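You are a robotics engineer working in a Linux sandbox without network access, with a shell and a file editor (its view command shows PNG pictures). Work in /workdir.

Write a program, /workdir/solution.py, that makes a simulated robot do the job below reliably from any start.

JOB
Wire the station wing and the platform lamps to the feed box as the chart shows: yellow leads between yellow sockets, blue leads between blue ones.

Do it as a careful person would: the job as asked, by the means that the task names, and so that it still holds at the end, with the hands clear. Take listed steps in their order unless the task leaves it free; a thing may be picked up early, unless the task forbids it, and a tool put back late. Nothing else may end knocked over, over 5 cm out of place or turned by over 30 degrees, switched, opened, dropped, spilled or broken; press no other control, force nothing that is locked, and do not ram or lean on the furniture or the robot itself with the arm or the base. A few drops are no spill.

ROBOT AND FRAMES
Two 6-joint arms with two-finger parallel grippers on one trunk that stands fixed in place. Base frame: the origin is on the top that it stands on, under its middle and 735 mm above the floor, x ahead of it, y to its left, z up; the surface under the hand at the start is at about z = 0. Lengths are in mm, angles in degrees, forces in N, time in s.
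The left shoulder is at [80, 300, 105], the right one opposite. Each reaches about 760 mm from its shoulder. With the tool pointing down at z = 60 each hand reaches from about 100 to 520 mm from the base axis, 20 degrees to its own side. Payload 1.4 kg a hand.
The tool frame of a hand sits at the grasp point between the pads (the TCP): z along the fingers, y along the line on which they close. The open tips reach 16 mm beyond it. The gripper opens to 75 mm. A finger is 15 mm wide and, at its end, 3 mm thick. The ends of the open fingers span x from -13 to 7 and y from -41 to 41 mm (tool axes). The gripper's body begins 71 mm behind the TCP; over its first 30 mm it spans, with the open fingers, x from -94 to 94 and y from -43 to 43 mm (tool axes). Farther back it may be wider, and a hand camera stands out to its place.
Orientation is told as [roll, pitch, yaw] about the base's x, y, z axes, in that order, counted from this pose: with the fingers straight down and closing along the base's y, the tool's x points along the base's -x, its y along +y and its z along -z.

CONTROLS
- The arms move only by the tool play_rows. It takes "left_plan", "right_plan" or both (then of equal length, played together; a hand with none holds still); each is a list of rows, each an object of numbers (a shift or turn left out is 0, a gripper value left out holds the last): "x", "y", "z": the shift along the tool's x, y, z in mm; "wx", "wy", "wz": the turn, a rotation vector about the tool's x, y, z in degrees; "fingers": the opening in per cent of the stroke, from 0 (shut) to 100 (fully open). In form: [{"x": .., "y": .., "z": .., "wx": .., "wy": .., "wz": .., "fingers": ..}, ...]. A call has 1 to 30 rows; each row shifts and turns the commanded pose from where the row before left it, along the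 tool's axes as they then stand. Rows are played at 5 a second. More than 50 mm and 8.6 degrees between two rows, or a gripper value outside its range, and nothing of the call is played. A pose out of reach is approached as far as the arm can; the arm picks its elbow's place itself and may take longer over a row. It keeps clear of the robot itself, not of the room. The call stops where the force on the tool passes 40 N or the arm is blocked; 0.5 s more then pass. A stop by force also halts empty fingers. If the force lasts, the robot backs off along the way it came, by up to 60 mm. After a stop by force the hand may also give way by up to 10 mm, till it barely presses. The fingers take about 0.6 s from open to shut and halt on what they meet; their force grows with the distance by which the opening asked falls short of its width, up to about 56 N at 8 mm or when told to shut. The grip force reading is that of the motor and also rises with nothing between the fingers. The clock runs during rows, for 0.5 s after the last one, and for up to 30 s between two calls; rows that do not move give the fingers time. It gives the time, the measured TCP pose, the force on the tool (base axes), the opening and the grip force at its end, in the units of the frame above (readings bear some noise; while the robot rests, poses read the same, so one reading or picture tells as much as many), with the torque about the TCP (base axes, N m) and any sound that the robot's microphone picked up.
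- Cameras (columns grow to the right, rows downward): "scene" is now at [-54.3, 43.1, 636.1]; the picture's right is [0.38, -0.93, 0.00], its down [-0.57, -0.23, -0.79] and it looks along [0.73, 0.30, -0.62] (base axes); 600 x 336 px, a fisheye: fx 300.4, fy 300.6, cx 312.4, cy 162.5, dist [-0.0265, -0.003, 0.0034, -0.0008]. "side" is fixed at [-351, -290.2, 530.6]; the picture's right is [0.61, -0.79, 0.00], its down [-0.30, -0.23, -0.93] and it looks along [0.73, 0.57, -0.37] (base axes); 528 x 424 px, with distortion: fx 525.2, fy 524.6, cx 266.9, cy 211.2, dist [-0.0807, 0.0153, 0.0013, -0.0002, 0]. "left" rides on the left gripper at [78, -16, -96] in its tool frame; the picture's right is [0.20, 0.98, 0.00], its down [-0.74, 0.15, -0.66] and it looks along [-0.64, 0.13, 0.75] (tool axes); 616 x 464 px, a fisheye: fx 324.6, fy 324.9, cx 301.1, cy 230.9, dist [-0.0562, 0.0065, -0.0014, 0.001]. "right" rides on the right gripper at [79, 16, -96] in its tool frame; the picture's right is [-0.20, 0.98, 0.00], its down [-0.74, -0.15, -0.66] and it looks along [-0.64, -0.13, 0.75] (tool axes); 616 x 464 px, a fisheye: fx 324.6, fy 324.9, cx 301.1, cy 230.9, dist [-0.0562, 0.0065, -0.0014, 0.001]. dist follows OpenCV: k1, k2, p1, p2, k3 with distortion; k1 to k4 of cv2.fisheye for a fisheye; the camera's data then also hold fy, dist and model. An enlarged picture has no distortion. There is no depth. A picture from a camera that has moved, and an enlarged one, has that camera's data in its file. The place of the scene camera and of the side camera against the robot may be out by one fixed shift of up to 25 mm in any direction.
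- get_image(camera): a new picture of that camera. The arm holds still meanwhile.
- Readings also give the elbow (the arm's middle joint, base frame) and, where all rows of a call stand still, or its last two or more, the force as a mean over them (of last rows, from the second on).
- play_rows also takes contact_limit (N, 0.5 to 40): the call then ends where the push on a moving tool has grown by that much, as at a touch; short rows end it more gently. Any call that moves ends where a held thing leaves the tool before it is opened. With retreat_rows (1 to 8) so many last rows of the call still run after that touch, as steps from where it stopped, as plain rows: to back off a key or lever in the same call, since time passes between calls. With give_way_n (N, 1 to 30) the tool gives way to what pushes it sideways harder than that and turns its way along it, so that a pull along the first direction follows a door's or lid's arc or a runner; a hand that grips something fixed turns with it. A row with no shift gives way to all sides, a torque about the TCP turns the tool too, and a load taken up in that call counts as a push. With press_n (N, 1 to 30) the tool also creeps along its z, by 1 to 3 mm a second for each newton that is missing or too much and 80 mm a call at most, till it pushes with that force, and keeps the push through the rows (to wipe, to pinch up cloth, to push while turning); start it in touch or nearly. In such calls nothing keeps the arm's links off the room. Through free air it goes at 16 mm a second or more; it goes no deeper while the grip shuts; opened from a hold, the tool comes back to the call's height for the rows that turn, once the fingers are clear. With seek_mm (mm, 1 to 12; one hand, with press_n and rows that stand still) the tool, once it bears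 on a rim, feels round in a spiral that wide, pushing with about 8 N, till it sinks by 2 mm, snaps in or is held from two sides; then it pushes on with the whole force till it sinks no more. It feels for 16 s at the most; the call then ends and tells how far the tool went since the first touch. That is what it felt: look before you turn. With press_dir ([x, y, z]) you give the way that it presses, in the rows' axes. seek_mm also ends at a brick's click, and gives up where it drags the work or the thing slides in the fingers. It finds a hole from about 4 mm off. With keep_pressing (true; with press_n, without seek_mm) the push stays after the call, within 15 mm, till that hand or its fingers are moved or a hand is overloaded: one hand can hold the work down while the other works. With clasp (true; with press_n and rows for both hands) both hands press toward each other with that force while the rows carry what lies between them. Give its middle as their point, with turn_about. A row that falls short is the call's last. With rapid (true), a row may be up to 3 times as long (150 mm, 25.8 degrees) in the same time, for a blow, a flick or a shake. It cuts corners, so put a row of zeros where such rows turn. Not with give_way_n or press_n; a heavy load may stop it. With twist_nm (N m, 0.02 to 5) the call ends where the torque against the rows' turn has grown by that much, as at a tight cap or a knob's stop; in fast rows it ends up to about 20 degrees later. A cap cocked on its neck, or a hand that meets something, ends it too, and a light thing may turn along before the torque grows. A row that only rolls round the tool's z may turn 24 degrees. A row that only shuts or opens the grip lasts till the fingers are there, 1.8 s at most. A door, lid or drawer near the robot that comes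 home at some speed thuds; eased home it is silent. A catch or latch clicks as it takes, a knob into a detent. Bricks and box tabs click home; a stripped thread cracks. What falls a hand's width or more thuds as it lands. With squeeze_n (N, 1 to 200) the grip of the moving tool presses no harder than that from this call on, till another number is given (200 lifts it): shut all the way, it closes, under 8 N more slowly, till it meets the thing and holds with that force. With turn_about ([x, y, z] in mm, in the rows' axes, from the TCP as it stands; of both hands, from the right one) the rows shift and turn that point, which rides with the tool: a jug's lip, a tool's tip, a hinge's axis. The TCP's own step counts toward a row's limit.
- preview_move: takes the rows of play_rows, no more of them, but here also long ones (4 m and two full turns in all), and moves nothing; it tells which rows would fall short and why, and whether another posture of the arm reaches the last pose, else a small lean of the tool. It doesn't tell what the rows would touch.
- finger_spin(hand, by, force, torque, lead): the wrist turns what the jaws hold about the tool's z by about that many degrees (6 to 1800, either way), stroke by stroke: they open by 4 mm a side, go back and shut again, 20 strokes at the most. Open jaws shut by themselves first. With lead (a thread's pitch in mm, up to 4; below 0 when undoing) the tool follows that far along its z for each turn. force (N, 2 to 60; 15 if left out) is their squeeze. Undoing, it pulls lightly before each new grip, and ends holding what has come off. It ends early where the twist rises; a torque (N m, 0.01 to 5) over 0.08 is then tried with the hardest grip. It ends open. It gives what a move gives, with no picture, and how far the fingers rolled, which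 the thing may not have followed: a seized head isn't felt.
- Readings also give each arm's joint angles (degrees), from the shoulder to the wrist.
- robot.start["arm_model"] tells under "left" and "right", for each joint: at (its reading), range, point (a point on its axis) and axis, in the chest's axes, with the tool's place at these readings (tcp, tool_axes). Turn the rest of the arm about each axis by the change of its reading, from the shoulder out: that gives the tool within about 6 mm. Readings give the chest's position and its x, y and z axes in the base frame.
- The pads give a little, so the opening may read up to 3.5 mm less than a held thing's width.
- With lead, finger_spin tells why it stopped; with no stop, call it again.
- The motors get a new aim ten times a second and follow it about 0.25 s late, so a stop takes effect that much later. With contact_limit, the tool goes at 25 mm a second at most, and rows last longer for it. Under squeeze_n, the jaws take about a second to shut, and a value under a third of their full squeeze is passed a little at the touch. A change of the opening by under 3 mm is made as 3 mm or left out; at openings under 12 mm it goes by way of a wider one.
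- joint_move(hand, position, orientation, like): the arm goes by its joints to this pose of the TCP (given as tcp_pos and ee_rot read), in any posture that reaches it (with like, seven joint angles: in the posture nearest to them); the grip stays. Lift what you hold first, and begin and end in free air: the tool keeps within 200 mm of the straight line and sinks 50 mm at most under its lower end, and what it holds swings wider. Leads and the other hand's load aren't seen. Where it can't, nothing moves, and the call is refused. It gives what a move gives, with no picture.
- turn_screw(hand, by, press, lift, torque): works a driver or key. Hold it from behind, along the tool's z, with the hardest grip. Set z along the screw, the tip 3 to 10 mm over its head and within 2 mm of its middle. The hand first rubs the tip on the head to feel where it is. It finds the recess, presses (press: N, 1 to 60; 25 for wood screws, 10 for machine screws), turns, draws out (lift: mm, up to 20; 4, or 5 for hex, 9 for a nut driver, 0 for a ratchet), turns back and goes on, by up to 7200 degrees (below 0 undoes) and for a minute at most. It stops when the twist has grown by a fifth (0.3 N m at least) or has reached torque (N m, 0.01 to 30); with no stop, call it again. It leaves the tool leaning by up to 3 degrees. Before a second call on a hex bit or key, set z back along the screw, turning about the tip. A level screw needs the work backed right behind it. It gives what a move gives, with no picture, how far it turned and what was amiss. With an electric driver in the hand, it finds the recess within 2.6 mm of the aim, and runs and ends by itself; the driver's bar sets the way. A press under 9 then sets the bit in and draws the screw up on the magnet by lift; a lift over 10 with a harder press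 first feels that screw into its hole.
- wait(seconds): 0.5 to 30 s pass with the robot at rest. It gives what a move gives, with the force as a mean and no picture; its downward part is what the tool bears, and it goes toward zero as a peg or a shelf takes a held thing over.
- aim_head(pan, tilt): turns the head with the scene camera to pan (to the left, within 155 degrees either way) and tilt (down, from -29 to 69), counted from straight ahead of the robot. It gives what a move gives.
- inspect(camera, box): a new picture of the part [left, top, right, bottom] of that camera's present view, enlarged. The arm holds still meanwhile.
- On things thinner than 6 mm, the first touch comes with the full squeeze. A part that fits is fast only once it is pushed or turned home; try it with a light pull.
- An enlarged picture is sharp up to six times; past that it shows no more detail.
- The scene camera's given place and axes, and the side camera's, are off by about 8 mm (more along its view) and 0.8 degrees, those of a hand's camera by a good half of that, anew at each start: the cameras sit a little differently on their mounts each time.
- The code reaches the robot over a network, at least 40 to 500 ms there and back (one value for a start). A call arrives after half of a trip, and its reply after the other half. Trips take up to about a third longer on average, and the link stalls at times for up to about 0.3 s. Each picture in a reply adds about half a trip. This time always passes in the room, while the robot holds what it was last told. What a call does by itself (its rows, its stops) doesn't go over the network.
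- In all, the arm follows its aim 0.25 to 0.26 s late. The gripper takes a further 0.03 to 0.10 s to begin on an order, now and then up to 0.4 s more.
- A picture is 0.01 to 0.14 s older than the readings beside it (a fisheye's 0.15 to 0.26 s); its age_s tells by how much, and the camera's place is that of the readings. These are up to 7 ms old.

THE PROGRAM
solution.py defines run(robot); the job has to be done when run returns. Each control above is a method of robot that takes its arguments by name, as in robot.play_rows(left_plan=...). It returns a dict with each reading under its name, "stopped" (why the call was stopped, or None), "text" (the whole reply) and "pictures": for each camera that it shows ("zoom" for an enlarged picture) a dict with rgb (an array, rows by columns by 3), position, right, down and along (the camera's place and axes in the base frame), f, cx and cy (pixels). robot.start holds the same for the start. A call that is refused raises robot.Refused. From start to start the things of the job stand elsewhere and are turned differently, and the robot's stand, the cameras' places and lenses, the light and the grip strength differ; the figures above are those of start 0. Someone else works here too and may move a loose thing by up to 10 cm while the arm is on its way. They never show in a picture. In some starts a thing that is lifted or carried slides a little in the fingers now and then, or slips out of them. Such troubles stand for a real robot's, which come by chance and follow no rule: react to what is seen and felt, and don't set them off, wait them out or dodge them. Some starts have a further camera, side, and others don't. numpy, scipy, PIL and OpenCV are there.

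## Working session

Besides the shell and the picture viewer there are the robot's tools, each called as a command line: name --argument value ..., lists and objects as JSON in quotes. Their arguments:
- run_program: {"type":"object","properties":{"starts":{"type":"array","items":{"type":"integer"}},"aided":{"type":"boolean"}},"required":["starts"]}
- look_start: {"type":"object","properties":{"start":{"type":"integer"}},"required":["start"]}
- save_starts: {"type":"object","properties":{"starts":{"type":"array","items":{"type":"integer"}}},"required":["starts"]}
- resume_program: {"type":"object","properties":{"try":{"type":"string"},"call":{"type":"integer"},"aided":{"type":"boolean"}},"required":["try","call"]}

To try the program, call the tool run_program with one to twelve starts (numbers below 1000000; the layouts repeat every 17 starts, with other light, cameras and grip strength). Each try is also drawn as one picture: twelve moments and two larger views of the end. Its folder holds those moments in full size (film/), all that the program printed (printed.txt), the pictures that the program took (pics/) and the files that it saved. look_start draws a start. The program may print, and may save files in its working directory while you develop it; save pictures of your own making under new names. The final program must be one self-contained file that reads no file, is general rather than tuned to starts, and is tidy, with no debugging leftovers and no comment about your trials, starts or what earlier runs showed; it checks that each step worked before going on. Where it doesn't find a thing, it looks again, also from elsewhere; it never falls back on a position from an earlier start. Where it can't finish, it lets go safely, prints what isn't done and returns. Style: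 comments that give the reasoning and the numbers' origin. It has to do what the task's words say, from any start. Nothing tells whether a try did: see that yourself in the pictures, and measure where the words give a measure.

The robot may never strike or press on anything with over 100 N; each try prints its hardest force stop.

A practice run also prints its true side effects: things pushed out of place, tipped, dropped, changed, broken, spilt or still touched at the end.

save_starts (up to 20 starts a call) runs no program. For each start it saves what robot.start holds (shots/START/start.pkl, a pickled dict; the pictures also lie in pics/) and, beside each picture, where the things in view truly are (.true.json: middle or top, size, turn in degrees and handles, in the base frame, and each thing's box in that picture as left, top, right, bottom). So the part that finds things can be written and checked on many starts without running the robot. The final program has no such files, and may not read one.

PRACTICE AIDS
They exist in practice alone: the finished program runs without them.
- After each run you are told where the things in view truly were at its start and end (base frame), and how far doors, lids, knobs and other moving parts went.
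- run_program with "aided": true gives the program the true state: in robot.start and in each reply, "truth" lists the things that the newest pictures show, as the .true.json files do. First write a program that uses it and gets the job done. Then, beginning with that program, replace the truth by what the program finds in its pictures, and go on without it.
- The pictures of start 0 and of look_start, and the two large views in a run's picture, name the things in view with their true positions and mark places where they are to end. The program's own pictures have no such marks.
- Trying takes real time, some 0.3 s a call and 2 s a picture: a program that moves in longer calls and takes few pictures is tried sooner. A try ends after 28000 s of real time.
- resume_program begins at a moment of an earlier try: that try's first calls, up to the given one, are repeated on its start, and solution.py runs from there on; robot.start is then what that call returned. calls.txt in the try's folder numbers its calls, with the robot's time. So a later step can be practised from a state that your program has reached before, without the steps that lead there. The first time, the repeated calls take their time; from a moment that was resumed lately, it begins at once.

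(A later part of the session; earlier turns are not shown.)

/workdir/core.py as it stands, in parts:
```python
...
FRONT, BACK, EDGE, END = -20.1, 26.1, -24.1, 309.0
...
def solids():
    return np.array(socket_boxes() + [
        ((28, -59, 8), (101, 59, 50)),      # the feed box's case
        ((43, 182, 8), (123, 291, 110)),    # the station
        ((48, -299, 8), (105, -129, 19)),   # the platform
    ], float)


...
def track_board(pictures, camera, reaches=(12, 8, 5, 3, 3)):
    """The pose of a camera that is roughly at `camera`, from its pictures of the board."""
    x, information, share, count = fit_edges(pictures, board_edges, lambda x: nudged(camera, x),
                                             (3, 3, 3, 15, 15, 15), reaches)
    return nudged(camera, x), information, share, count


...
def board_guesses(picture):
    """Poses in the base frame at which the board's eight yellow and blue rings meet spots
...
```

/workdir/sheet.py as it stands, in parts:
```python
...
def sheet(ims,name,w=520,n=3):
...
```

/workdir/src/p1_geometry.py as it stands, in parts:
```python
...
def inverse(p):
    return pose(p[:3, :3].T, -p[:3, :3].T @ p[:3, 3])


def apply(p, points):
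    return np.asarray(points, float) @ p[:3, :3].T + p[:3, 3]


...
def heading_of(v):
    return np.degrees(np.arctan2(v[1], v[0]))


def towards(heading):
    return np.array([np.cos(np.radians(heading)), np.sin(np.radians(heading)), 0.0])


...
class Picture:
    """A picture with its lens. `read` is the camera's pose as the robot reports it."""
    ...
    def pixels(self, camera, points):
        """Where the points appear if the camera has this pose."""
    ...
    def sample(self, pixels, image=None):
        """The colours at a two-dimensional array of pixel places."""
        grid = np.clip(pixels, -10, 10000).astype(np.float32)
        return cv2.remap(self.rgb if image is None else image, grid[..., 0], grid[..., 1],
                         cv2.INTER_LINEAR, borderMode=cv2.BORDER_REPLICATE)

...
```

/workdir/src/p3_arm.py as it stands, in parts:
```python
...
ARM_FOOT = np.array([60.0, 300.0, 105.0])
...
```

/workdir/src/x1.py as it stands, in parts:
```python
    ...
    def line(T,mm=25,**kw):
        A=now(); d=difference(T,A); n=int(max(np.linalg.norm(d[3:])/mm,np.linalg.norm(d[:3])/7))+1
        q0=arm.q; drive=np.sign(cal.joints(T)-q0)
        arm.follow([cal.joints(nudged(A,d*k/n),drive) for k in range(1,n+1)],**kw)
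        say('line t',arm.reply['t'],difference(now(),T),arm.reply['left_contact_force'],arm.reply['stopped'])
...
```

```bash
cd /workdir && cat src/p7_work.py src/p8_job.py
```

```text
# ---------------------------------------------------------------- picking up and putting down
# A plug lies flat but goes in upright, so the hand must turn by 90 degrees with it. It takes the
# plug leaning back as far as its body allows, and then stands 56 degrees from upright at the socket.

TILT = 34.0
OPEN = 26.0  # 6 mm of play beside a plug, and clear of its neighbour 40 or 34 mm away


def hold(tilt=TILT, reverse=False):
    """A lying plug's pose in the tool's frame when the fingertips touch the table on both sides of it.
    Its pin points to the camera's side unless `reverse`. At full tilt the fingers end 4 mm short of
    its shoulder: the pads then hold 17 mm of the body, which keeps it from pivoting under the push."""
    axes = turn(-tilt * EY) @ turn(180 * EX)
    lowest = max(-axes[:, 2] @ corner for corner in ((7, 0, 16), (-8, 0, 16)))
    middle = axes @ (5 * tilt / TILT, 0, AXIS_HEIGHT - lowest)
    axes = axes @ turn(180 * reverse * EZ)
    return pose(axes, middle - axes @ MIDDLE)


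def lying(middle, heading):
    axes = turn(heading * EZ)
    return pose(axes, middle - axes @ MIDDLE)


def flat(plug):
    return lying(apply(plug, MIDDLE), heading_of(plug[:3, 0]))


def around(plug):
    return apply(plug, [(PIN, 0, 0), (-40, 0, 0), (-13, 15, 0), (-13, -15, 0)])


def blocks_of(plugs):
    return np.array([(p - 5.5, p + 5.5) for plug in plugs
                     for p in apply(plug, [(x, 0, 0) for x in (8, -4, -13, -22, -30)])]).reshape(-1, 2, 3)


class Worker:
    def __init__(self, hand):
        self.hand, self.arm, self.calibration = hand, hand.arm, hand.calibration
        self.held = None  # the pose of the plug in the fingers, in the tool's frame

    def can_take(self, plug, grip, others, room=3.0):
        """Whether the hand can reach the lying plug with this grip, without touching anything else."""
        tool = flat(plug) @ inverse(grip)
        return (self.hand.room(tool) > room and self.hand.room(shifted(tool, 16 * EZ)) > 1.5
                and clearance(tool, OPEN, np.concatenate([self.hand.obstacles(), blocks_of(others)])) > 2.5)

    def over(self, tool, height):
        """Joint angles that hold the hand that high over this pose; only the shoulder differs."""
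        q = self.calibration.joints(tool)
        q[1] -= np.degrees(height / (np.linalg.norm((tool_at(q)[:3, 3] - ARM_FOOT)[:2]) - 20))
        return q

    def see_lying(self, plug, colour, search):
        """The pose of the plug near `plug` and that of the tool, as the hand's camera sees them."""
        wide, camera, _ = self.hand.look((0, 4) if search else ())
        if search:
            middle = apply(plug, MIDDLE)
            found = TopView([(wide, camera)], middle - 70, middle + 70).plugs(colour, 0.5)
            found = [p for p, _ in found if np.linalg.norm(apply(p, MIDDLE) - middle) < 20]
            if not found:
                dump('gone', wide)
                raise Trouble("the plug is no longer where it was seen")
            if found[0][:3, 0] @ plug[:3, 0] > 0:
                plug = found[0]
            else:
                plug = lying(apply(found[0], MIDDLE), heading_of(plug[:3, 0]))
        close = self.hand.enlarged(camera, around(plug))
        plug, share = fit_plug(close, camera, plug, colour, (8, 5, 10, 5, 5, 4))
        say('  lying', apply(plug, MIDDLE).round(1), round(heading_of(plug[:3, 0])), np.degrees(plug[2, :2]).round(0), round(share, 2))
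        dump('lying', close)
        if share < 0.4:
            dump('unclear', wide)
            raise Trouble("the plug is not clearly seen")
        return plug, camera @ inverse(self.calibration.mount())

    def pick(self, plug, colour, grip):
        arm, hand = self.arm, self.hand
        arm.grip(OPEN)
        if not hand.travel(self.over(flat(plug) @ inverse(grip), 50)):
            raise Trouble("the way to the plug is blocked")
        plug, tool = self.see_lying(plug, colour, True)
        # The fingertips stop just over the plug, then beside it, and only then on the table.
        goal, gain = arm.q, 1.0
        for height in (15, 4):
            for _ in range(4):
                wanted = shifted(flat(plug) @ inverse(grip), height * EZ)
                goal = goal + gain * hand.change(tool, wanted)
                expected = plug
                before = inverse(hand.tool()) @ tool
                if not hand.arrive(goal):
                    raise Trouble("the hand met something over the plug")
                plug, tool = self.see_lying(hand.tool() @ inverse(hand.tool() @ before) @ expected, colour, False)
                miss = apply(inverse(flat(plug)), apply(tool @ grip, MIDDLE)) - MIDDLE - height * EZ
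                say('  pick', height, miss.round(1))
                if (np.abs(miss) < ((4, 3, 4) if height > 10 else (2, 3, 3))).all():
                    break
            else:
                raise Trouble("the fingers do not come to rest beside the plug")
        hand.arrive(goal + hand.change(tool, shifted(flat(plug) @ inverse(grip), -2 * EZ)))
        width = arm.grip(0)
        self.held = grip
        say('  grip', width, arm.reply['t'])
        arm.sweep([arm.q - (0, 3, 3, 3, 0, 0)], 1.5, 10)
        self.see_held(colour)

    def see_held(self, colour, close=None):
        """Measures how the plug sits in the fingers; it may have slid or turned since the last look."""
        # The pads give, so the body's 11 to 13 mm read as 9.5 to 11.6.
        if self.arm.width < 7.5:
            raise Trouble("the plug is not in the fingers")
        mount = self.calibration.mount()
        close = close or self.hand.enlarged(mount, around(self.held))

        def clear(points):
            return (np.abs(points[:, 1]) < 4) | (points @ (0.83, 0, 0.56) > 16)

        best = (None, 0)
        for shift, pivot, roll in product((0, -6, 6), (0, -15, 15), (0, 30)):
            start = self.held @ pose(turn(pivot * EY) @ turn(roll * EX), (shift, 0, 0))
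            best = max(best, fit_plug(close, mount, start, colour, (10, 8, 2, 4, 2, 3), clear), key=lambda fit: fit[1])
            if best[1] > 0.62:
                break
        d = inverse(hold()) @ best[0]; say('  held', turn_of(d).round(0), d[:3, 3].round(1), round(best[1], 2), self.arm.width)
        dump('held', close)
        if best[1] < 0.4:
            raise Trouble("the plug in the fingers is not clearly seen")
        self.held = best[0]

    def put_down(self, plug, grip):
        """Lays the held plug on the table at this pose, and lifts the open fingers off it."""
        tool = plug @ inverse(grip)
        if not (self.hand.travel(self.over(tool, 30), 25) and self.hand.arrive(self.calibration.joints(shifted(tool, EZ)))):
            raise Trouble("the plug could not be put down")
        self.let_go()

    def let_go(self):
        self.arm.grip(OPEN)
        self.held = None
        self.arm.sweep([self.arm.q - (0, 4, 3, 2, 0, 0)], 1.5, 10)

    def place_to_regrip(self, plug, others, top, anchor):
        """For a plug that the arm cannot take at full tilt where it lies: a grip that it can take it with,
        and the nearest free pose to move it to at which it can. `anchor` is where its cord is fast."""
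        grips = [hold(tilt, reverse) for tilt in (15, 5, 25, -5, -15) for reverse in (False, True)]
        grips = [grip for grip in grips if self.can_take(plug, grip, others)]
        middle, heading = apply(plug, MIDDLE), heading_of(plug[:3, 0])
        options = []
        for x, y, by in product(range(-270, -60, 25), range(-300, 301, 25), range(-135, 136, 15)):
            place = np.array([x, y, AXIS_HEIGHT])
            if anchor is None or np.linalg.norm(place - anchor) < 330:
                options.append((np.linalg.norm(place - middle) + abs(by), place, by))
        best = (np.inf, None, None)
        for cost, place, by in sorted(options, key=lambda option: option[0]):
            if cost > best[0]:
                break
            target = lying(place, heading + by)
            # The cord's spring turns a plug back a little, so the headings next to it must do as well.
            if self.hand.room(target @ inverse(hold())) > 5 and cost + top.clutter(target, plug) < best[0] and all(
                    self.can_take(lying(place, heading + by + more), hold(), others) for more in (-15, 0, 15)):
                for grip in grips:
                    if self.can_take(target, grip, others):
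                        best = (cost + top.clutter(target, plug), grip, target)
                        break
        return best[1:]

    # ------------------------------------------------------------ plugging in

    def upright(self, socket):
        """The pose of the held plug when it is home in the socket, with the hand coming from where it has most room."""
        foot = apply(inverse(self.calibration.board()), ARM_FOOT)

        def merit(heading):
            tool = home(heading) @ inverse(hold())
            blocks = self.hand.obstacles()[len(SCENERY):]
            free = clearance(tool, OPEN, blocks) if len(blocks) else 10
            return (min(self.hand.room(tool), 12) * 10 + min(free, 10) * 10
                    - abs(heading) * 0.6 - abs(heading - heading_of(socket - foot)) * 0.5)

        def home(heading):
            return pose(turn(heading * EZ) @ turn(90 * EY) @ turn(180 * EX), socket)

        return home(max(range(-45, 46, 5), key=merit))

    def see_at_socket(self, socket, colour, camera):
        """The poses of the camera, which is near `camera`, and of the held plug."""
        mount = self.calibration.mount()
        points = np.r_[around(camera @ inverse(mount) @ self.held), [socket + (0, 12, -4), socket - (0, 12, 4)]]
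        close, wide = self.hand.enlarged(camera, points), self.hand.picture()
        self.see_held(colour, close)
        best = (None, None, 0, 0)
        for drop in (0, 4, -4, 8):
            best = max(best, track_board([wide], shifted(camera, -drop * EZ)), key=lambda fit: fit[3])
            if best[2] > 0.7:
                break
        camera, _, share, count = track_board([close, wide], best[0], (5, 3, 3))
        plug = camera @ inverse(mount) @ self.held
        say('  socket tip', (apply(plug, PIN * EX) - socket).round(1), 'lean', -np.degrees(plug[:2, 0]).round(1), round(share, 2), count, self.arm.reply['left_contact_force'])
        if share < 0.4:
            dump('nosocket', wide)
            raise Trouble("the socket is not clearly seen")
        return camera, plug

    def aim(self, socket, colour, home):
        """Brings the pin's tip to 3 mm over the hole. The hole's funnel takes it from 2 mm off."""
        hand, goal = self.hand, None
        camera = hand.look()[1]
        self.see_held(colour)
        for attempt in range(8):
            tool = camera @ inverse(self.calibration.mount())
            # The plug's roll about its own axis is of no account.
            axis = self.held[:3, 0]
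            held = pose(np.c_[axis, unit(np.cross(np.cross(axis, -EY), axis)), unit(np.cross(axis, -EY))], self.held[:3, 3])
            step = hand.change(tool, shifted(home, (PIN + (9 if attempt == 0 else 3.5)) * EZ) @ inverse(held))
            goal = self.arm.q + step if goal is None else goal + (1 if attempt < 2 else 0.6) * step
            before = hand.camera()
            if not hand.arrive(goal):
                raise Trouble("the hand met something over the socket")
            camera, plug = self.see_at_socket(socket, colour, hand.camera() @ inverse(before) @ camera)
            miss = apply(plug, PIN * EX) - socket
            if attempt and np.linalg.norm(miss[:2]) < 0.9 + 0.1 * attempt and miss[2] < 6:
                return camera
        raise Trouble("the pin does not come to rest over the socket")

    def push(self, socket, colour, camera):
        """Pushes the plug home. 25 N would bend the soft wrist by 25 degrees, so each joint is commanded
        ahead by just what its share of a straight downward force takes. Tells how deep the pin went."""
        arm, board = self.arm, self.calibration.board()
        newton = lead_for(arm.q, apply(board, socket), -board[:3, 2])
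        # The shoulder makes the way down; the other joints stay where their friction holds them.
        base, force = arm.q + (0, LAG_UP[1] + 1.2, 0.3, 0.5, 0, 0), 0
        try:
            for level in (3, 7, 14, 20, 25, 29, 33):
                if not arm.play([base + newton * f for f in np.linspace(force, level, 5)[1:]]):
                    return 0
                force = level
                camera, plug = self.see_at_socket(socket, colour, camera)
                depth = TOP - apply(plug, PIN * EX)[2]
                # The pin slides in freely for 4 mm; if it has not, it stands on the rim.
                if depth > PIN - 0.8 or (level >= 7 and depth < 2) or np.linalg.norm(plug[:2, 0]) > 0.12:
                    break
            return depth
        finally:
            # The joints are wound up like springs: they must be eased before the fingers open.
            arm.play(np.linspace(arm.command, arm.q, int(force / 3) + 2)[1:])

    def insert(self, socket, colour):
        hand, arm = self.hand, self.arm
        home = self.upright(socket)
        if not hand.travel(self.calibration.joints(shifted(home @ inverse(hold()), home[:3, 2] * 25 + 50 * EZ))):
            raise Trouble("the way to the socket is blocked")
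        for _ in range(3):
            depth = self.push(socket, colour, self.aim(socket, colour, home))
            if depth > 6:
                break
            arm.sweep([arm.q + hand.change(hand.tool(), shifted(hand.tool(), 20 * EZ))], 1, 5)
        else:
            raise Trouble("the pin does not find the hole")
        arm.grip(OPEN - 3)
        self.held = None
        tool = hand.tool()
        arm.sweep([arm.q + hand.change(tool, shifted(tool, -k * tool[:3, 2])) for k in (15, 30, 45)], 2, 8)
        hand.standing.append(socket)
        camera = hand.look()[1]
        close = hand.enlarged(camera, around(home))
        plug, share = max((fit_plug(close, camera, home @ pose(turn(roll * EX)), colour, (12, 3, 3, 3, 2, 2))
                           for roll in (0, 30)), key=lambda fit: fit[1])
        say('  standing', (plug[:3, 3] - socket).round(1), round(share, 2), 'depth', round(depth, 1), arm.reply['t'])
        dump('standing', close)


# ---------------------------------------------------------------- the job

CHART = (("WING", "STATION WING"), ("LAMPS", "PLATFORM"))


def gap(a, b):
    """How unlike two poses of a plug are, in mm; a degree counts as half of one."""
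    return (np.linalg.norm(apply(a, MIDDLE) - apply(b, MIDDLE))
            + abs(wrapped(heading_of(a[:3, 0]) - heading_of(b[:3, 0]))) / 2)


class Job:
    def __init__(self, robot):
        self.robot, self.arm, self.survey = robot, Arm(robot), Survey(robot)
        self.hand = self.worker = None

    def park_right_hand(self):
        """The right hand has no part in the job; it goes up and back, clear of the cords."""
        start = self.robot.start
        roll, pitch, yaw = start["right_ee_rot"]
        tool = pose(turn(yaw * EZ) @ turn(pitch * EY) @ turn(roll * EX) @ DOWN, start["right_tcp_pos"])
        step = inverse(tool) @ pose(turn(-30 * EY) @ DOWN, (310, -300, 300))
        count = int(max(np.linalg.norm(step[:3, 3]) / 30, np.linalg.norm(turn_of(step)) / 6)) + 1
        self.robot.play_rows(right_plan=rows_for(step, count))

    def prepare(self):
        self.park_right_hand()
        q = self.arm.q
        self.arm.sweep([np.r_[q[0], PARKED[1:]], PARKED])
        if not self.survey.find_board():
            raise Trouble("the board was not found")
        say('board', self.survey.board[:3, 3], heading_of(self.survey.board[:3, 0]))
        self.hand = Hand(self.robot, self.arm, self.survey.board)
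        self.worker = Worker(self.hand)
        if not self.hand.calibrate():
            raise Trouble("the hand's camera did not find the board")

    def look(self):
        self.hand.travel(PARKED)
        return self.survey.plugs()

    def work(self):
        worker = self.worker
        found, top = self.look()
        leads = []
        for colour, plugs in found.items():
            def side_by_side(a, b):
                return gap(a @ pose(place=(0, 40 * np.sign((inverse(a) @ b)[1, 3]), 0)), b)
            order = min(((0, 1, 2, 3), (0, 2, 1, 3), (0, 3, 1, 2)),
                        key=lambda o: side_by_side(plugs[o[0]], plugs[o[1]]) + side_by_side(plugs[o[2]], plugs[o[3]]))
            pairs = sorted(([plugs[order[0]], plugs[order[1]]], [plugs[order[2]], plugs[order[3]]]),
                           key=lambda pair: -apply(pair[0], (-150, 0, 0))[1])
            leads += [dict(colour=colour, plugs=pair, sockets=[socket_place(name, colour) for name in names], anchor=None)
                      for pair, names in zip(pairs, CHART)]
        leads.sort(key=lambda lead: -max(p[0, 3] for p in lead["plugs"]))
        for lead in leads:
            colour = lead["colour"]
            for attempt in range(8):
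                if not lead["sockets"]:
                    break
                mine = list(found[colour])
                for other in leads:
                    if other is not lead and other["colour"] == colour and other["sockets"] and len(mine) >= 2:
                        a, b = other["plugs"]
                        i, j = min(((i, j) for i in range(len(mine)) for j in range(len(mine)) if i != j),
                                   key=lambda ij: gap(mine[ij[0]], a) + gap(mine[ij[1]], b))
                        other["plugs"] = [mine[i], mine[j]]
                        mine = [p for k, p in enumerate(mine) if k not in (i, j)]
                everything = found["yellow"] + found["blue"]
                try:
                    if not mine:
                        raise Trouble("the plug was not found")
                    def rest(plug): return [p for p in everything if p is not plug]
                    plug = min(mine, key=lambda p: top.clutter(p, p) + 200 * (not worker.can_take(p, hold(), rest(p))))
                    say('PLUG', colour, apply(plug, MIDDLE).round(0), round(heading_of(plug[:3, 0])), 'clutter', round(top.clutter(plug, plug)), self.arm.reply['t'])
                    if not worker.can_take(plug, hold(), rest(plug)) or (top.clutter(plug, plug) > 60 and attempt < 2):
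                        grip, target = worker.place_to_regrip(plug, rest(plug), top, lead["anchor"])
                        if grip is None:
                            raise Trouble("the plug cannot be taken where it lies")
                        say('MOVE to', apply(target, MIDDLE).round(0), round(heading_of(target[:3, 0])), grip[:3, 0])
                        worker.pick(plug, colour, grip)
                        worker.put_down(target, grip)
                    else:
                        worker.pick(plug, colour, hold())
                        worker.insert(lead["sockets"][0], colour)
                        lead["anchor"] = lead["sockets"].pop(0)
                except Trouble as trouble:
                    say('TROUBLE', trouble)
                    worker.let_go()
                found, top = self.look()


def run(robot):
    job = Job(robot)
    try:
        job.prepare()
        job.work()
    except Trouble as trouble:
        print("Not done:", trouble)
```

```bash
cd /workdir && ls runs/013_start7 | head -20; ls runs/013_start7 | wc -l; grep -E "PLUG|MOVE|TROUBLE|STOPPED|standing \[|grip" runs/013_start7/log.txt | cut -c1-220 | head -120
```

```text
calls.txt
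d001_survey.jpg
d002_survey.jpg
d003_survey.jpg
d004_survey.jpg
d005_survey.jpg
d006_lying.jpg
d007_lying.jpg
d008_lying.jpg
d009_held.jpg
d010_survey.jpg
d011_survey.jpg
d012_survey.jpg
d013_survey.jpg
d014_survey.jpg
d015_lying.jpg
d016_lying.jpg
d017_lying.jpg
d018_held.jpg
d019_survey.jpg
308
PLUG yellow [-111.  -33.    6.] 118 clutter 0 30.1
MOVE to [-95. -50.   6.] 43 [1.   0.   0.09]
  grip 11.6 49.5
PLUG yellow [-92. -46.   5.] 75 clutter 0 67.5
MOVE to [-95. -50.   6.] 45 [0.97 0.   0.26]
  grip 11.6 89.0
PLUG yellow [-94. -45.   6.] 77 clutter 0 105.3
MOVE to [-95. -50.   6.] 32 [0.97 0.   0.26]
  grip 11.6 126.6
PLUG yellow [-92. -46.   5.] 63 clutter 0 143.7
MOVE to [-95. -50.   6.] 33 [0.97 0.   0.26]
  grip 11.6 167.8
PLUG yellow [-95. -42.   5.] 68 clutter 0 184.7
MOVE to [-95. -50.   6.] 38 [0.97 0.   0.26]
  grip 11.6 206.1
PLUG yellow [-92. -46.   5.] 61 clutter 0 222.4
TROUBLE the plug is not clearly seen
PLUG yellow [-92. -46.   5.] 61 clutter 0 244.4
  grip 11.6 265.4
STOPPED t: 294.5
left_gripper_width: 11.6
  standing [-0.5  1.2 -3.3] 0.5 depth 14.1 318.8
PLUG yellow [-66.  -5.   6.] 138 clutter 53 322.5
MOVE to [-70. -25.   6.] 33 [ 0.97  0.   -0.26]
  grip 11.2 347.8
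PLUG blue [-124.   95.    5.] -103 clutter 0 367.7
  grip 12.0 392.4
  standing [-2.4 -0.4  0.4] 0.58 depth 13.7 426.7
PLUG blue [-68.  72.   6.] -127 clutter 0 431.2
MOVE to [-95.  75.   6.] -112 [-0.97 -0.   -0.26]
  grip 11.2 457.6
PLUG blue [-94.  76.   6.] -112 clutter 0 473.3
MOVE to [-95.  75.   6.] -112 [0.97 0.   0.26]
  grip 11.6 496.5
PLUG blue [-93.  80.   6.] -113 clutter 0 510.2
MOVE to [-95.  75.   6.] -113 [0.97 0.   0.26]
  grip 11.6 533.4
PLUG blue [-93.  80.   6.] -113 clutter 0 547.2
MOVE to [-95.  75.   6.] -113 [0.97 0.   0.26]
  grip 11.2 569.9
PLUG blue [-95.  79.   6.] -113 clutter 0 584.0
MOVE to [-95.  75.   6.] -113 [0.97 0.   0.26]
  grip 11.2 606.9
PLUG blue [-93.  81.   6.] -113 clutter 0 621.2
MOVE to [-95.  75.   6.] -113 [0.97 0.   0.26]
  grip 11.6 647.0
PLUG blue [-92.  79.   6.] -113 clutter 0 660.7
MOVE to [-95.  75.   6.] -113 [0.97 0.   0.26]
  grip 11.2 683.3
PLUG blue [-183.  -42.    5.] 56 clutter 53 697.7
  grip 11.2 726.2
  standing [-0.2  0.  -0.4] 0.68 depth 13.8 763.4
TROUBLE the plug was not found
TROUBLE the plug was not found
TROUBLE the plug was not found
TROUBLE the plug was not found
TROUBLE the plug was not found
TROUBLE the plug was not found
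TROUBLE the plug was not found
PLUG yellow [-231.   92.    6.] -110 clutter 0 834.5
TROUBLE the plug is not clearly seen
PLUG yellow [-231.   92.    6.] -110 clutter 0 854.3
TROUBLE the plug is not clearly seen
PLUG yellow [-231.   92.    6.] -110 clutter 0 873.8
TROUBLE the plug is not clearly seen
PLUG yellow [-231.   92.    6.] -110 clutter 0 892.2
TROUBLE the plug is not clearly seen
PLUG yellow [-231.   92.    5.] -110 clutter 0 910.5
TROUBLE the plug is not clearly seen
PLUG yellow [-231.   92.    6.] -110 clutter 0 929.0
TROUBLE the plug is not clearly seen
PLUG yellow [-231.   92.    6.] -110 clutter 0 947.2
TROUBLE the plug is not clearly seen
PLUG yellow [-231.   92.    6.] -110 clutter 0 965.4
TROUBLE the plug is not clearly seen
```

```bash
cd /workdir && ls runs/013_start7 | grep -v '^d[0-9]'; grep -n -A12 STOPPED runs/013_start7/log.txt | cut -c1-200; cat sheet.py; tail -30 runs/013_start7/log.txt | cut -c1-160
```

```text
calls.txt
film
film.png
log.txt
pics
printed.txt
solution.py
194:STOPPED t: 294.5
195-left_tcp_pos: [404.4, 179.3, 55.7]
196-left_ee_rot: [1.7, -50.8, 0.1]
197-left_contact_force: [-3.5, -0.4, 3.5]
198-left_ft_torque: [-0.03, 0.04, 0.05]
199-left_gripper_width: 11.6
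200-left_grasp_force: 53.5
201-left_joint angles: [27.3, -4.4, 0.0, 137.3, 0.3, 112.6, 18.4]
202-left_elbow: [60.0, 300.1, 368.0]
203-right_tc
204-  look 0 [-0.1  0.2 -0.1  0.2 -0.7 -0.2] 0.92 339
205-  held [ 2.  7. -0.] [ 2.2 -0.  -1.6] 0.84 11.6
206-   # 72 held
import pickle,numpy as np,cv2,sys
def sheet(ims,name,w=520,n=3):
    out=[]
    for t,im in ims:
        im=cv2.resize(im.astype(np.uint8),(w,int(im.shape[0]*w/im.shape[1])),interpolation=cv2.INTER_AREA)
        out.append((t,im))
    h=min(max(i.shape[0] for _,i in out),w)
    ims=[]
    for t,im in out:
        c=np.zeros((h,w,3),np.uint8); c[:min(h,im.shape[0])]=im[:h]
        cv2.putText(c,str(t),(5,20),0,.6,(255,0,0),2); ims.append(c)
    while len(ims)%n: ims.append(np.zeros_like(ims[0]))
    cv2.imwrite(name,np.vstack([np.hstack(ims[i:i+n]) for i in range(0,len(ims),n)])[...,::-1])
if __name__=='__main__':
    keep=pickle.load(open(sys.argv[1]+'/out.pkl','rb'))[0]
    tags=sys.argv[4:] or list(keep)
    sheet([(t,keep[t][0]['rgb']) for t in tags],'v/a.png',int(sys.argv[2]),int(sys.argv[3]))
  survey blue 0.97 0.62 [-93.  80.   6.] -113
  survey blue 0.93 0.84 [-220.  -15.    5.] 130
  survey yellow 1.0 0.72 [-231.   92.    6.] -110
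  survey yellow 1.0 0.87 [-64. -28.   5.] 81
  survey yellow 1.0 0.76 [-194.   78.    5.] -110
   # 287 survey
PLUG yellow [-231.   92.    6.] -110 clutter 0 947.2
  look 0 [ 0.1  0.2 -0.1  0.2  0.3  0.8] 0.92 363
  lying [-234.7   85.4    6.9] -99 [-0.  1.] 0.17
   # 288 lying
   # 289 unclear
TROUBLE the plug is not clearly seen
  survey blue 0.97 0.64 [-93.  80.   6.] -114
  survey blue 0.93 0.86 [-220.  -15.    5.] 130
  survey yellow 1.0 0.73 [-231.   92.    6.] -110
  survey yellow 1.0 0.83 [-65. -28.   6.] 81
  survey yellow 1.0 0.74 [-194.   78.    5.] -110
   # 294 survey
PLUG yellow [-231.   92.    6.] -110 clutter 0 965.4
  look 0 [ 0.   0.2 -0.1  0.2  0.1  0.9] 0.92 363
  lying [-234.5   85.3    4.7] -99 [-2.  1.] 0.16
   # 295 lying
   # 296 unclear
TROUBLE the plug is not clearly seen
  survey blue 0.97 0.64 [-93.  80.   6.] -114
  survey blue 0.93 0.84 [-220.  -15.    5.] 130
  survey yellow 1.0 0.72 [-231.   92.    6.] -110
  survey yellow 1.0 0.79 [-64. -28.   5.] 81
  survey yellow 1.0 0.75 [-194.   78.    5.] -110
   # 301 survey
```

View /workdir/runs/013_start7/film.png

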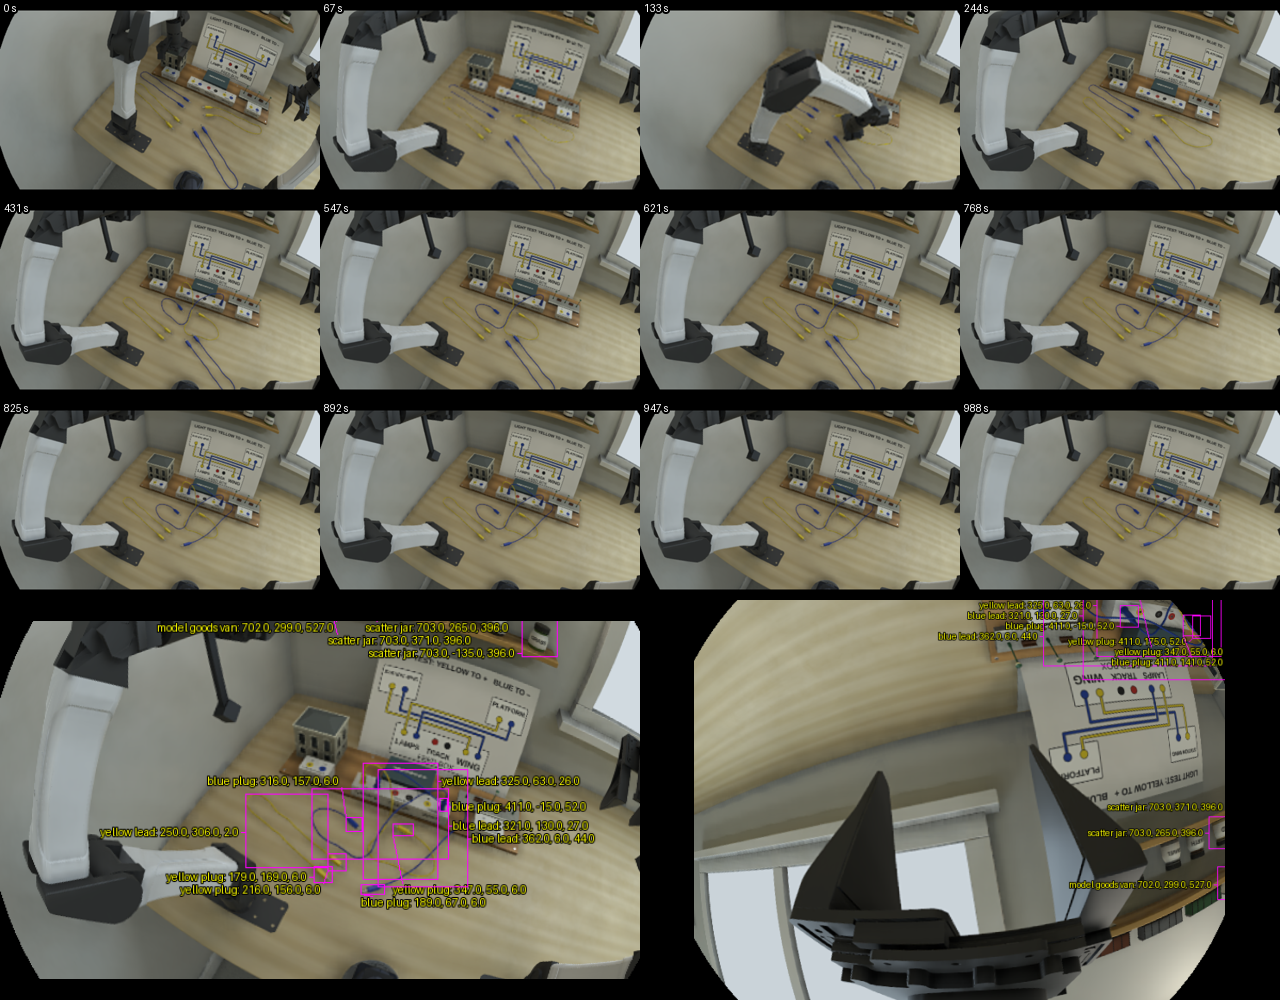

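```bash
cd /workdir && cat > dsheet.py <<'E'
import sys,glob,cv2,numpy as np
from sheet import sheet
run,w,n=sys.argv[1],int(sys.argv[2]),int(sys.argv[3])
ims=[]
for a in sys.argv[4:]:
    fs=sorted(glob.glob(f'{run}/d{int(a):03d}_*.jpg')) if a.isdigit() else sorted(glob.glob(f'{run}/d*_{a}.jpg'))
    for f in fs: ims.append((f.split('/')[-1][1:-4],cv2.imread(f)[...,::-1]))
sheet(ims,'v/a.png',w,n)
E
python3 dsheet.py runs/013_start7 480 3 288 289 standing 72; grep -n -B3 -A3 "not clearly" runs/013_start7/log.txt | head -20; sed -n 25,40p runs/013_start7/calls.txt | cut -c1-200; grep -n -i "stop" runs/013_start7/calls.txt | cut -c1-300 | head
```

```text
141-  lying [-88.  -40.2   7.7] 71 [ 2. -1.] 0.16
142-   # 52 lying
143-   # 53 unclear
144:TROUBLE the plug is not clearly seen
145-  survey blue 0.96 0.83 [-85.  86.   5.] -103
146-  survey blue 0.95 0.82 [-124.   95.    5.] -103
147-  survey blue 0.94 0.77 [-183.  -42.    5.] 56
--
605-  lying [-234.3   86.5    4.4] -100 [-1. -1.] 0.15
606-   # 246 lying
607-   # 247 unclear
608:TROUBLE the plug is not clearly seen
609-  survey blue 0.97 0.64 [-93.  80.   6.] -114
610-  survey blue 0.93 0.84 [-220.  -15.    5.] 130
611-  survey yellow 1.0 0.73 [-231.   92.    6.] -110
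--
617-  lying [-234.8   85.9    7.6] -99 [-2. -2.] 0.14
618-   # 253 lying
619-   # 254 unclear
620:TROUBLE the plug is not clearly seen
25 37.2 s play_rows
26 40.8 s play_rows
27 40.9 s get_image
28 41.2 s inspect
29 43.7 s play_rows
30 43.8 s get_image
31 44.0 s inspect
32 46.1 s play_rows
33 46.2 s get_image
34 46.4 s inspect
35 48.5 s play_rows
36 49.5 s play_rows
37 51.3 s play_rows
38 51.4 s inspect
39 54.7 s play_rows
40 56.7 s play_rows
```

View /workdir/v/a.png

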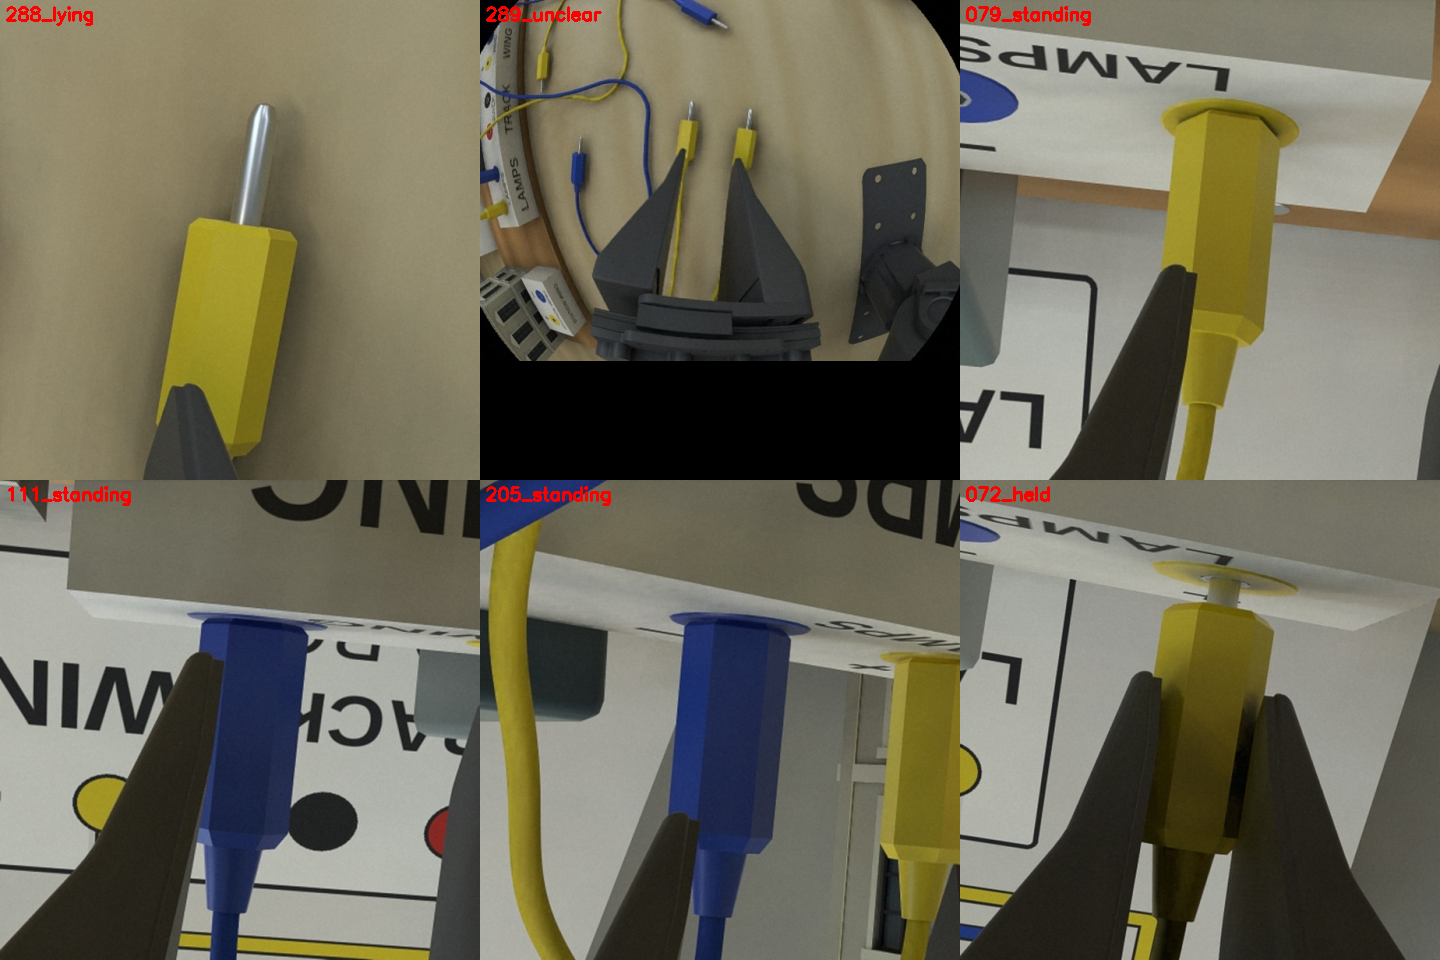

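```bash
cd /workdir && ls shots/3 shots/3/pics; python3 - <<'E'
import json
print(json.dumps(json.load(open('shots/3/pics/000_scene.true.json')))[:2500])
E
sed -n 1,30p t15.py | cut -c1-200
```

```text
shots/3:
pics
start.pkl

shots/3/pics:
000_left.json
000_left.png
000_left.true.json
000_right.json
000_right.png
000_right.true.json
000_scene.json
000_scene.png
000_scene.true.json
000_side.json
000_side.png
000_side.true.json
{"time_s": 0.0, "things": [{"name": "yellow lead", "centre": [492.0, 466.0, 2.0], "corners": [[558.0, 556.0, 2.0], [386.0, 389.0, 6.0], [414.0, 361.0, 6.0], [582.0, 533.0, 2.0]], "top_z": 6.0, "box": [222, 135, 252, 186]}, {"name": "yellow plug", "centre": [369.0, 372.0, 6.0], "size": [13.0, 11.0, 49.0], "yaw": 135.0, "tilt": 90, "foot_top_z": [0.0, 11.0], "box": [238, 186, 246, 199]}, {"name": "yellow plug", "centre": [397.0, 344.0, 6.0], "size": [13.0, 11.0, 49.0], "yaw": 135.0, "tilt": 90, "foot_top_z": [0.0, 11.0]}, {"name": "yellow lead", "centre": [262.0, 58.0, 2.0], "corners": [[162.0, -4.0, 2.0], [183.0, -26.0, 2.0], [375.0, 134.0, 6.0], [339.0, 151.0, 6.0]], "top_z": 6.0, "box": [316, 212, 380, 308]}, {"name": "yellow plug", "centre": [349.0, 172.0, 6.0], "size": [13.0, 11.0, 49.0], "yaw": 156.0, "tilt": 90, "foot_top_z": [0.0, 11.0], "box": [303, 213, 318, 223]}, {"name": "yellow plug", "centre": [385.0, 156.0, 6.0], "size": [13.0, 11.0, 49.0], "yaw": 156.0, "tilt": 90, "foot_top_z": [0.0, 11.0], "box": [312, 202, 328, 214]}, {"name": "blue lead", "centre": [562.0, 360.0, 2.0], "corners": [[633.0, 451.0, 2.0], [460.0, 298.0, 6.0], [470.0, 259.0, 6.0], [656.0, 430.0, 2.0]], "top_z": 6.0, "box": [257, 134, 295, 175]}, {"name": "blue plug", "centre": [437.0, 292.0, 6.0], "size": [13.0, 11.0, 49.0], "yaw": 105.0, "tilt": 90, "foot_top_z": [0.0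, 11.0]}, {"name": "blue plug", "centre": [447.0, 253.0, 6.0], "size": [13.0, 11.0, 49.0], "yaw": 105.0, "tilt": 90, "foot_top_z": [0.0, 11.0]}, {"name": "blue lead", "centre": [224.0, 166.0, 2.0], "corners": [[275.0, 287.0, 6.0], [153.0, 77.0, 2.0], [180.0, 63.0, 2.0], [309.0, 267.0, 6.0]], "top_z": 6.0, "box": [255, 220, 336, 301]}, {"name": "blue plug", "centre": [287.0, 307.0, 6.0], "size": [13.0, 11.0, 49.0], "yaw": 148.0, "tilt": 90, "foot_top_z": [0.0, 11.0], "box": [245, 217, 256, 230]}, {"name": "blue plug", "centre": [321.0, 287.0, 6.0], "size": [13.0, 11.0, 49.0], "yaw": 148.0, "tilt": 90, "foot_top_z": [0.0, 11.0], "box": [257, 209, 269, 220]}, {"name": "scatter jar", "centre": [543.0, -168.0, 396.0], "size": [46.0, 46.0, 62.0], "yaw": -147.0, "tilt": 0, "foot_top_z": [365.0, 427.0], "box": [475, 45, 507, 85]}, {"name": "wiring chart", "centre": [622.0, 1.0, 133.0], "size": [420.0, 178.0, 265.0], "yaw": -135.0, "tilt": 0, "foot_top_z": [0.0, 265.0], "box": [331, 48, 484, 225]}, {"name": "model goods van", "centre": [556.0, -153.0, 527.0], "size": [107.0, 34.0, 44.0], "yaw": 43.0, "tilt": 0, "foot_top
import pickle,json,time; from core import *
np.set_printoptions(precision=1,suppress=True,linewidth=200)
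L={}
for s in range(17):
    st=pickle.load(open(f'shots/{s}/start.pkl','rb')); p=Picture(st['pictures']['scene']); t0=time.time(); o=[]
    for g in board_guesses(p):
        c,info,share,n=track_board([p],inverse(g)@p.read,(6,4,3,3)); o.append((share,n,p.read@inverse(c),g))
    b=max(o,key=lambda a:a[0]); B=pose(turn(heading_of(b[2][:3,0])*EZ),np.r_[b[2][:2,3],0])
    tr=json.load(open(f'shots/{s}/pics/000_scene.true.json')); tr=[v for v in tr.values() if isinstance(v,list) and v and isinstance(v[0],dict)][0]
    pl=[(t['name'][0],apply(inverse(B),t['centre']),t['yaw']-heading_of(B[:3,0]),t['foot_top_z'][1]) for t in tr if 'plug' in t['name']]
    L[s]=(B,pl)
    print(s,[round(a[0],2) for a in o],b[2][:3,3],round(heading_of(B[:3,0]),1),st['head pan, tilt'],' '.join(f'{c}{p[0]:.0f},{p[1]:.0f}'+('!' if z>12 else '') for c,p,h,z in pl))
print(time.time()-t0); pickle.dump(L,open('layouts.pkl','wb'))
```

```bash
cd /workdir && cat > t16.py <<'E'
import pickle,json; from core import *
from sheet import sheet
L=pickle.load(open('layouts.pkl','rb'))
ims=[];ch=[]
for s in range(17):
    B,_=L[s]; Bi=inverse(B)
    things={}
    for c in ('scene','left','right','side'):
        try: tr=json.load(open(f'shots/{s}/pics/000_{c}.true.json'))['things']
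        except Exception: continue
        for t in tr: things[(t['name'],tuple(t['centre']))]=t
    im=np.full((520,900,3),235,np.uint8)
    px=lambda p:(int(450-p[1]),int(150-p[0]))
    for a,b in solids(): cv2.rectangle(im,px(a),px(b),(120,120,120),2)
    cv2.rectangle(im,px((EDGE,-END)),px((135,END)),(150,100,50),1)
    f=apply(Bi,ARM_FOOT); cv2.circle(im,px(f),35,(0,0,0),2); cv2.circle(im,px(apply(Bi,(0,0,0))),10,(255,0,0),2)
    for (n,_),t in things.items():
        col=(200,160,0) if n.startswith('yellow') else (0,0,220)
        if 'lead' in n and 'corners' in t: cv2.polylines(im,[np.array([px(apply(Bi,c)) for c in t['corners']])],True,col,1)
        if 'plug' in n:
            c=apply(Bi,t['centre']); d=towards(t['yaw']-heading_of(B[:3,0])+90)
            cv2.line(im,px(c-24*d),px(c+24*d),col,8)
    ims.append((s,im))
    st=pickle.load(open(f'shots/{s}/start.pkl','rb')); p=Picture(st['pictures']['scene'])
    cam=max((track_board([p],inverse(g)@p.read,(6,4,3,3)) for g in board_guesses(p)),key=lambda a:a[2])[0]
    u,v=np.meshgrid(np.linspace(220,-220,440),np.linspace(1,0,320))
    pts=np.stack([135+v*175,u,v*265],-1)
    ch.append((s,p.sample(p.pixels(cam,pts))))
sheet(ims,'v/a.png',400,4); sheet(ch,'v/b.png',330,5)
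E
python3 t16.py
```

```text
(no output)
```

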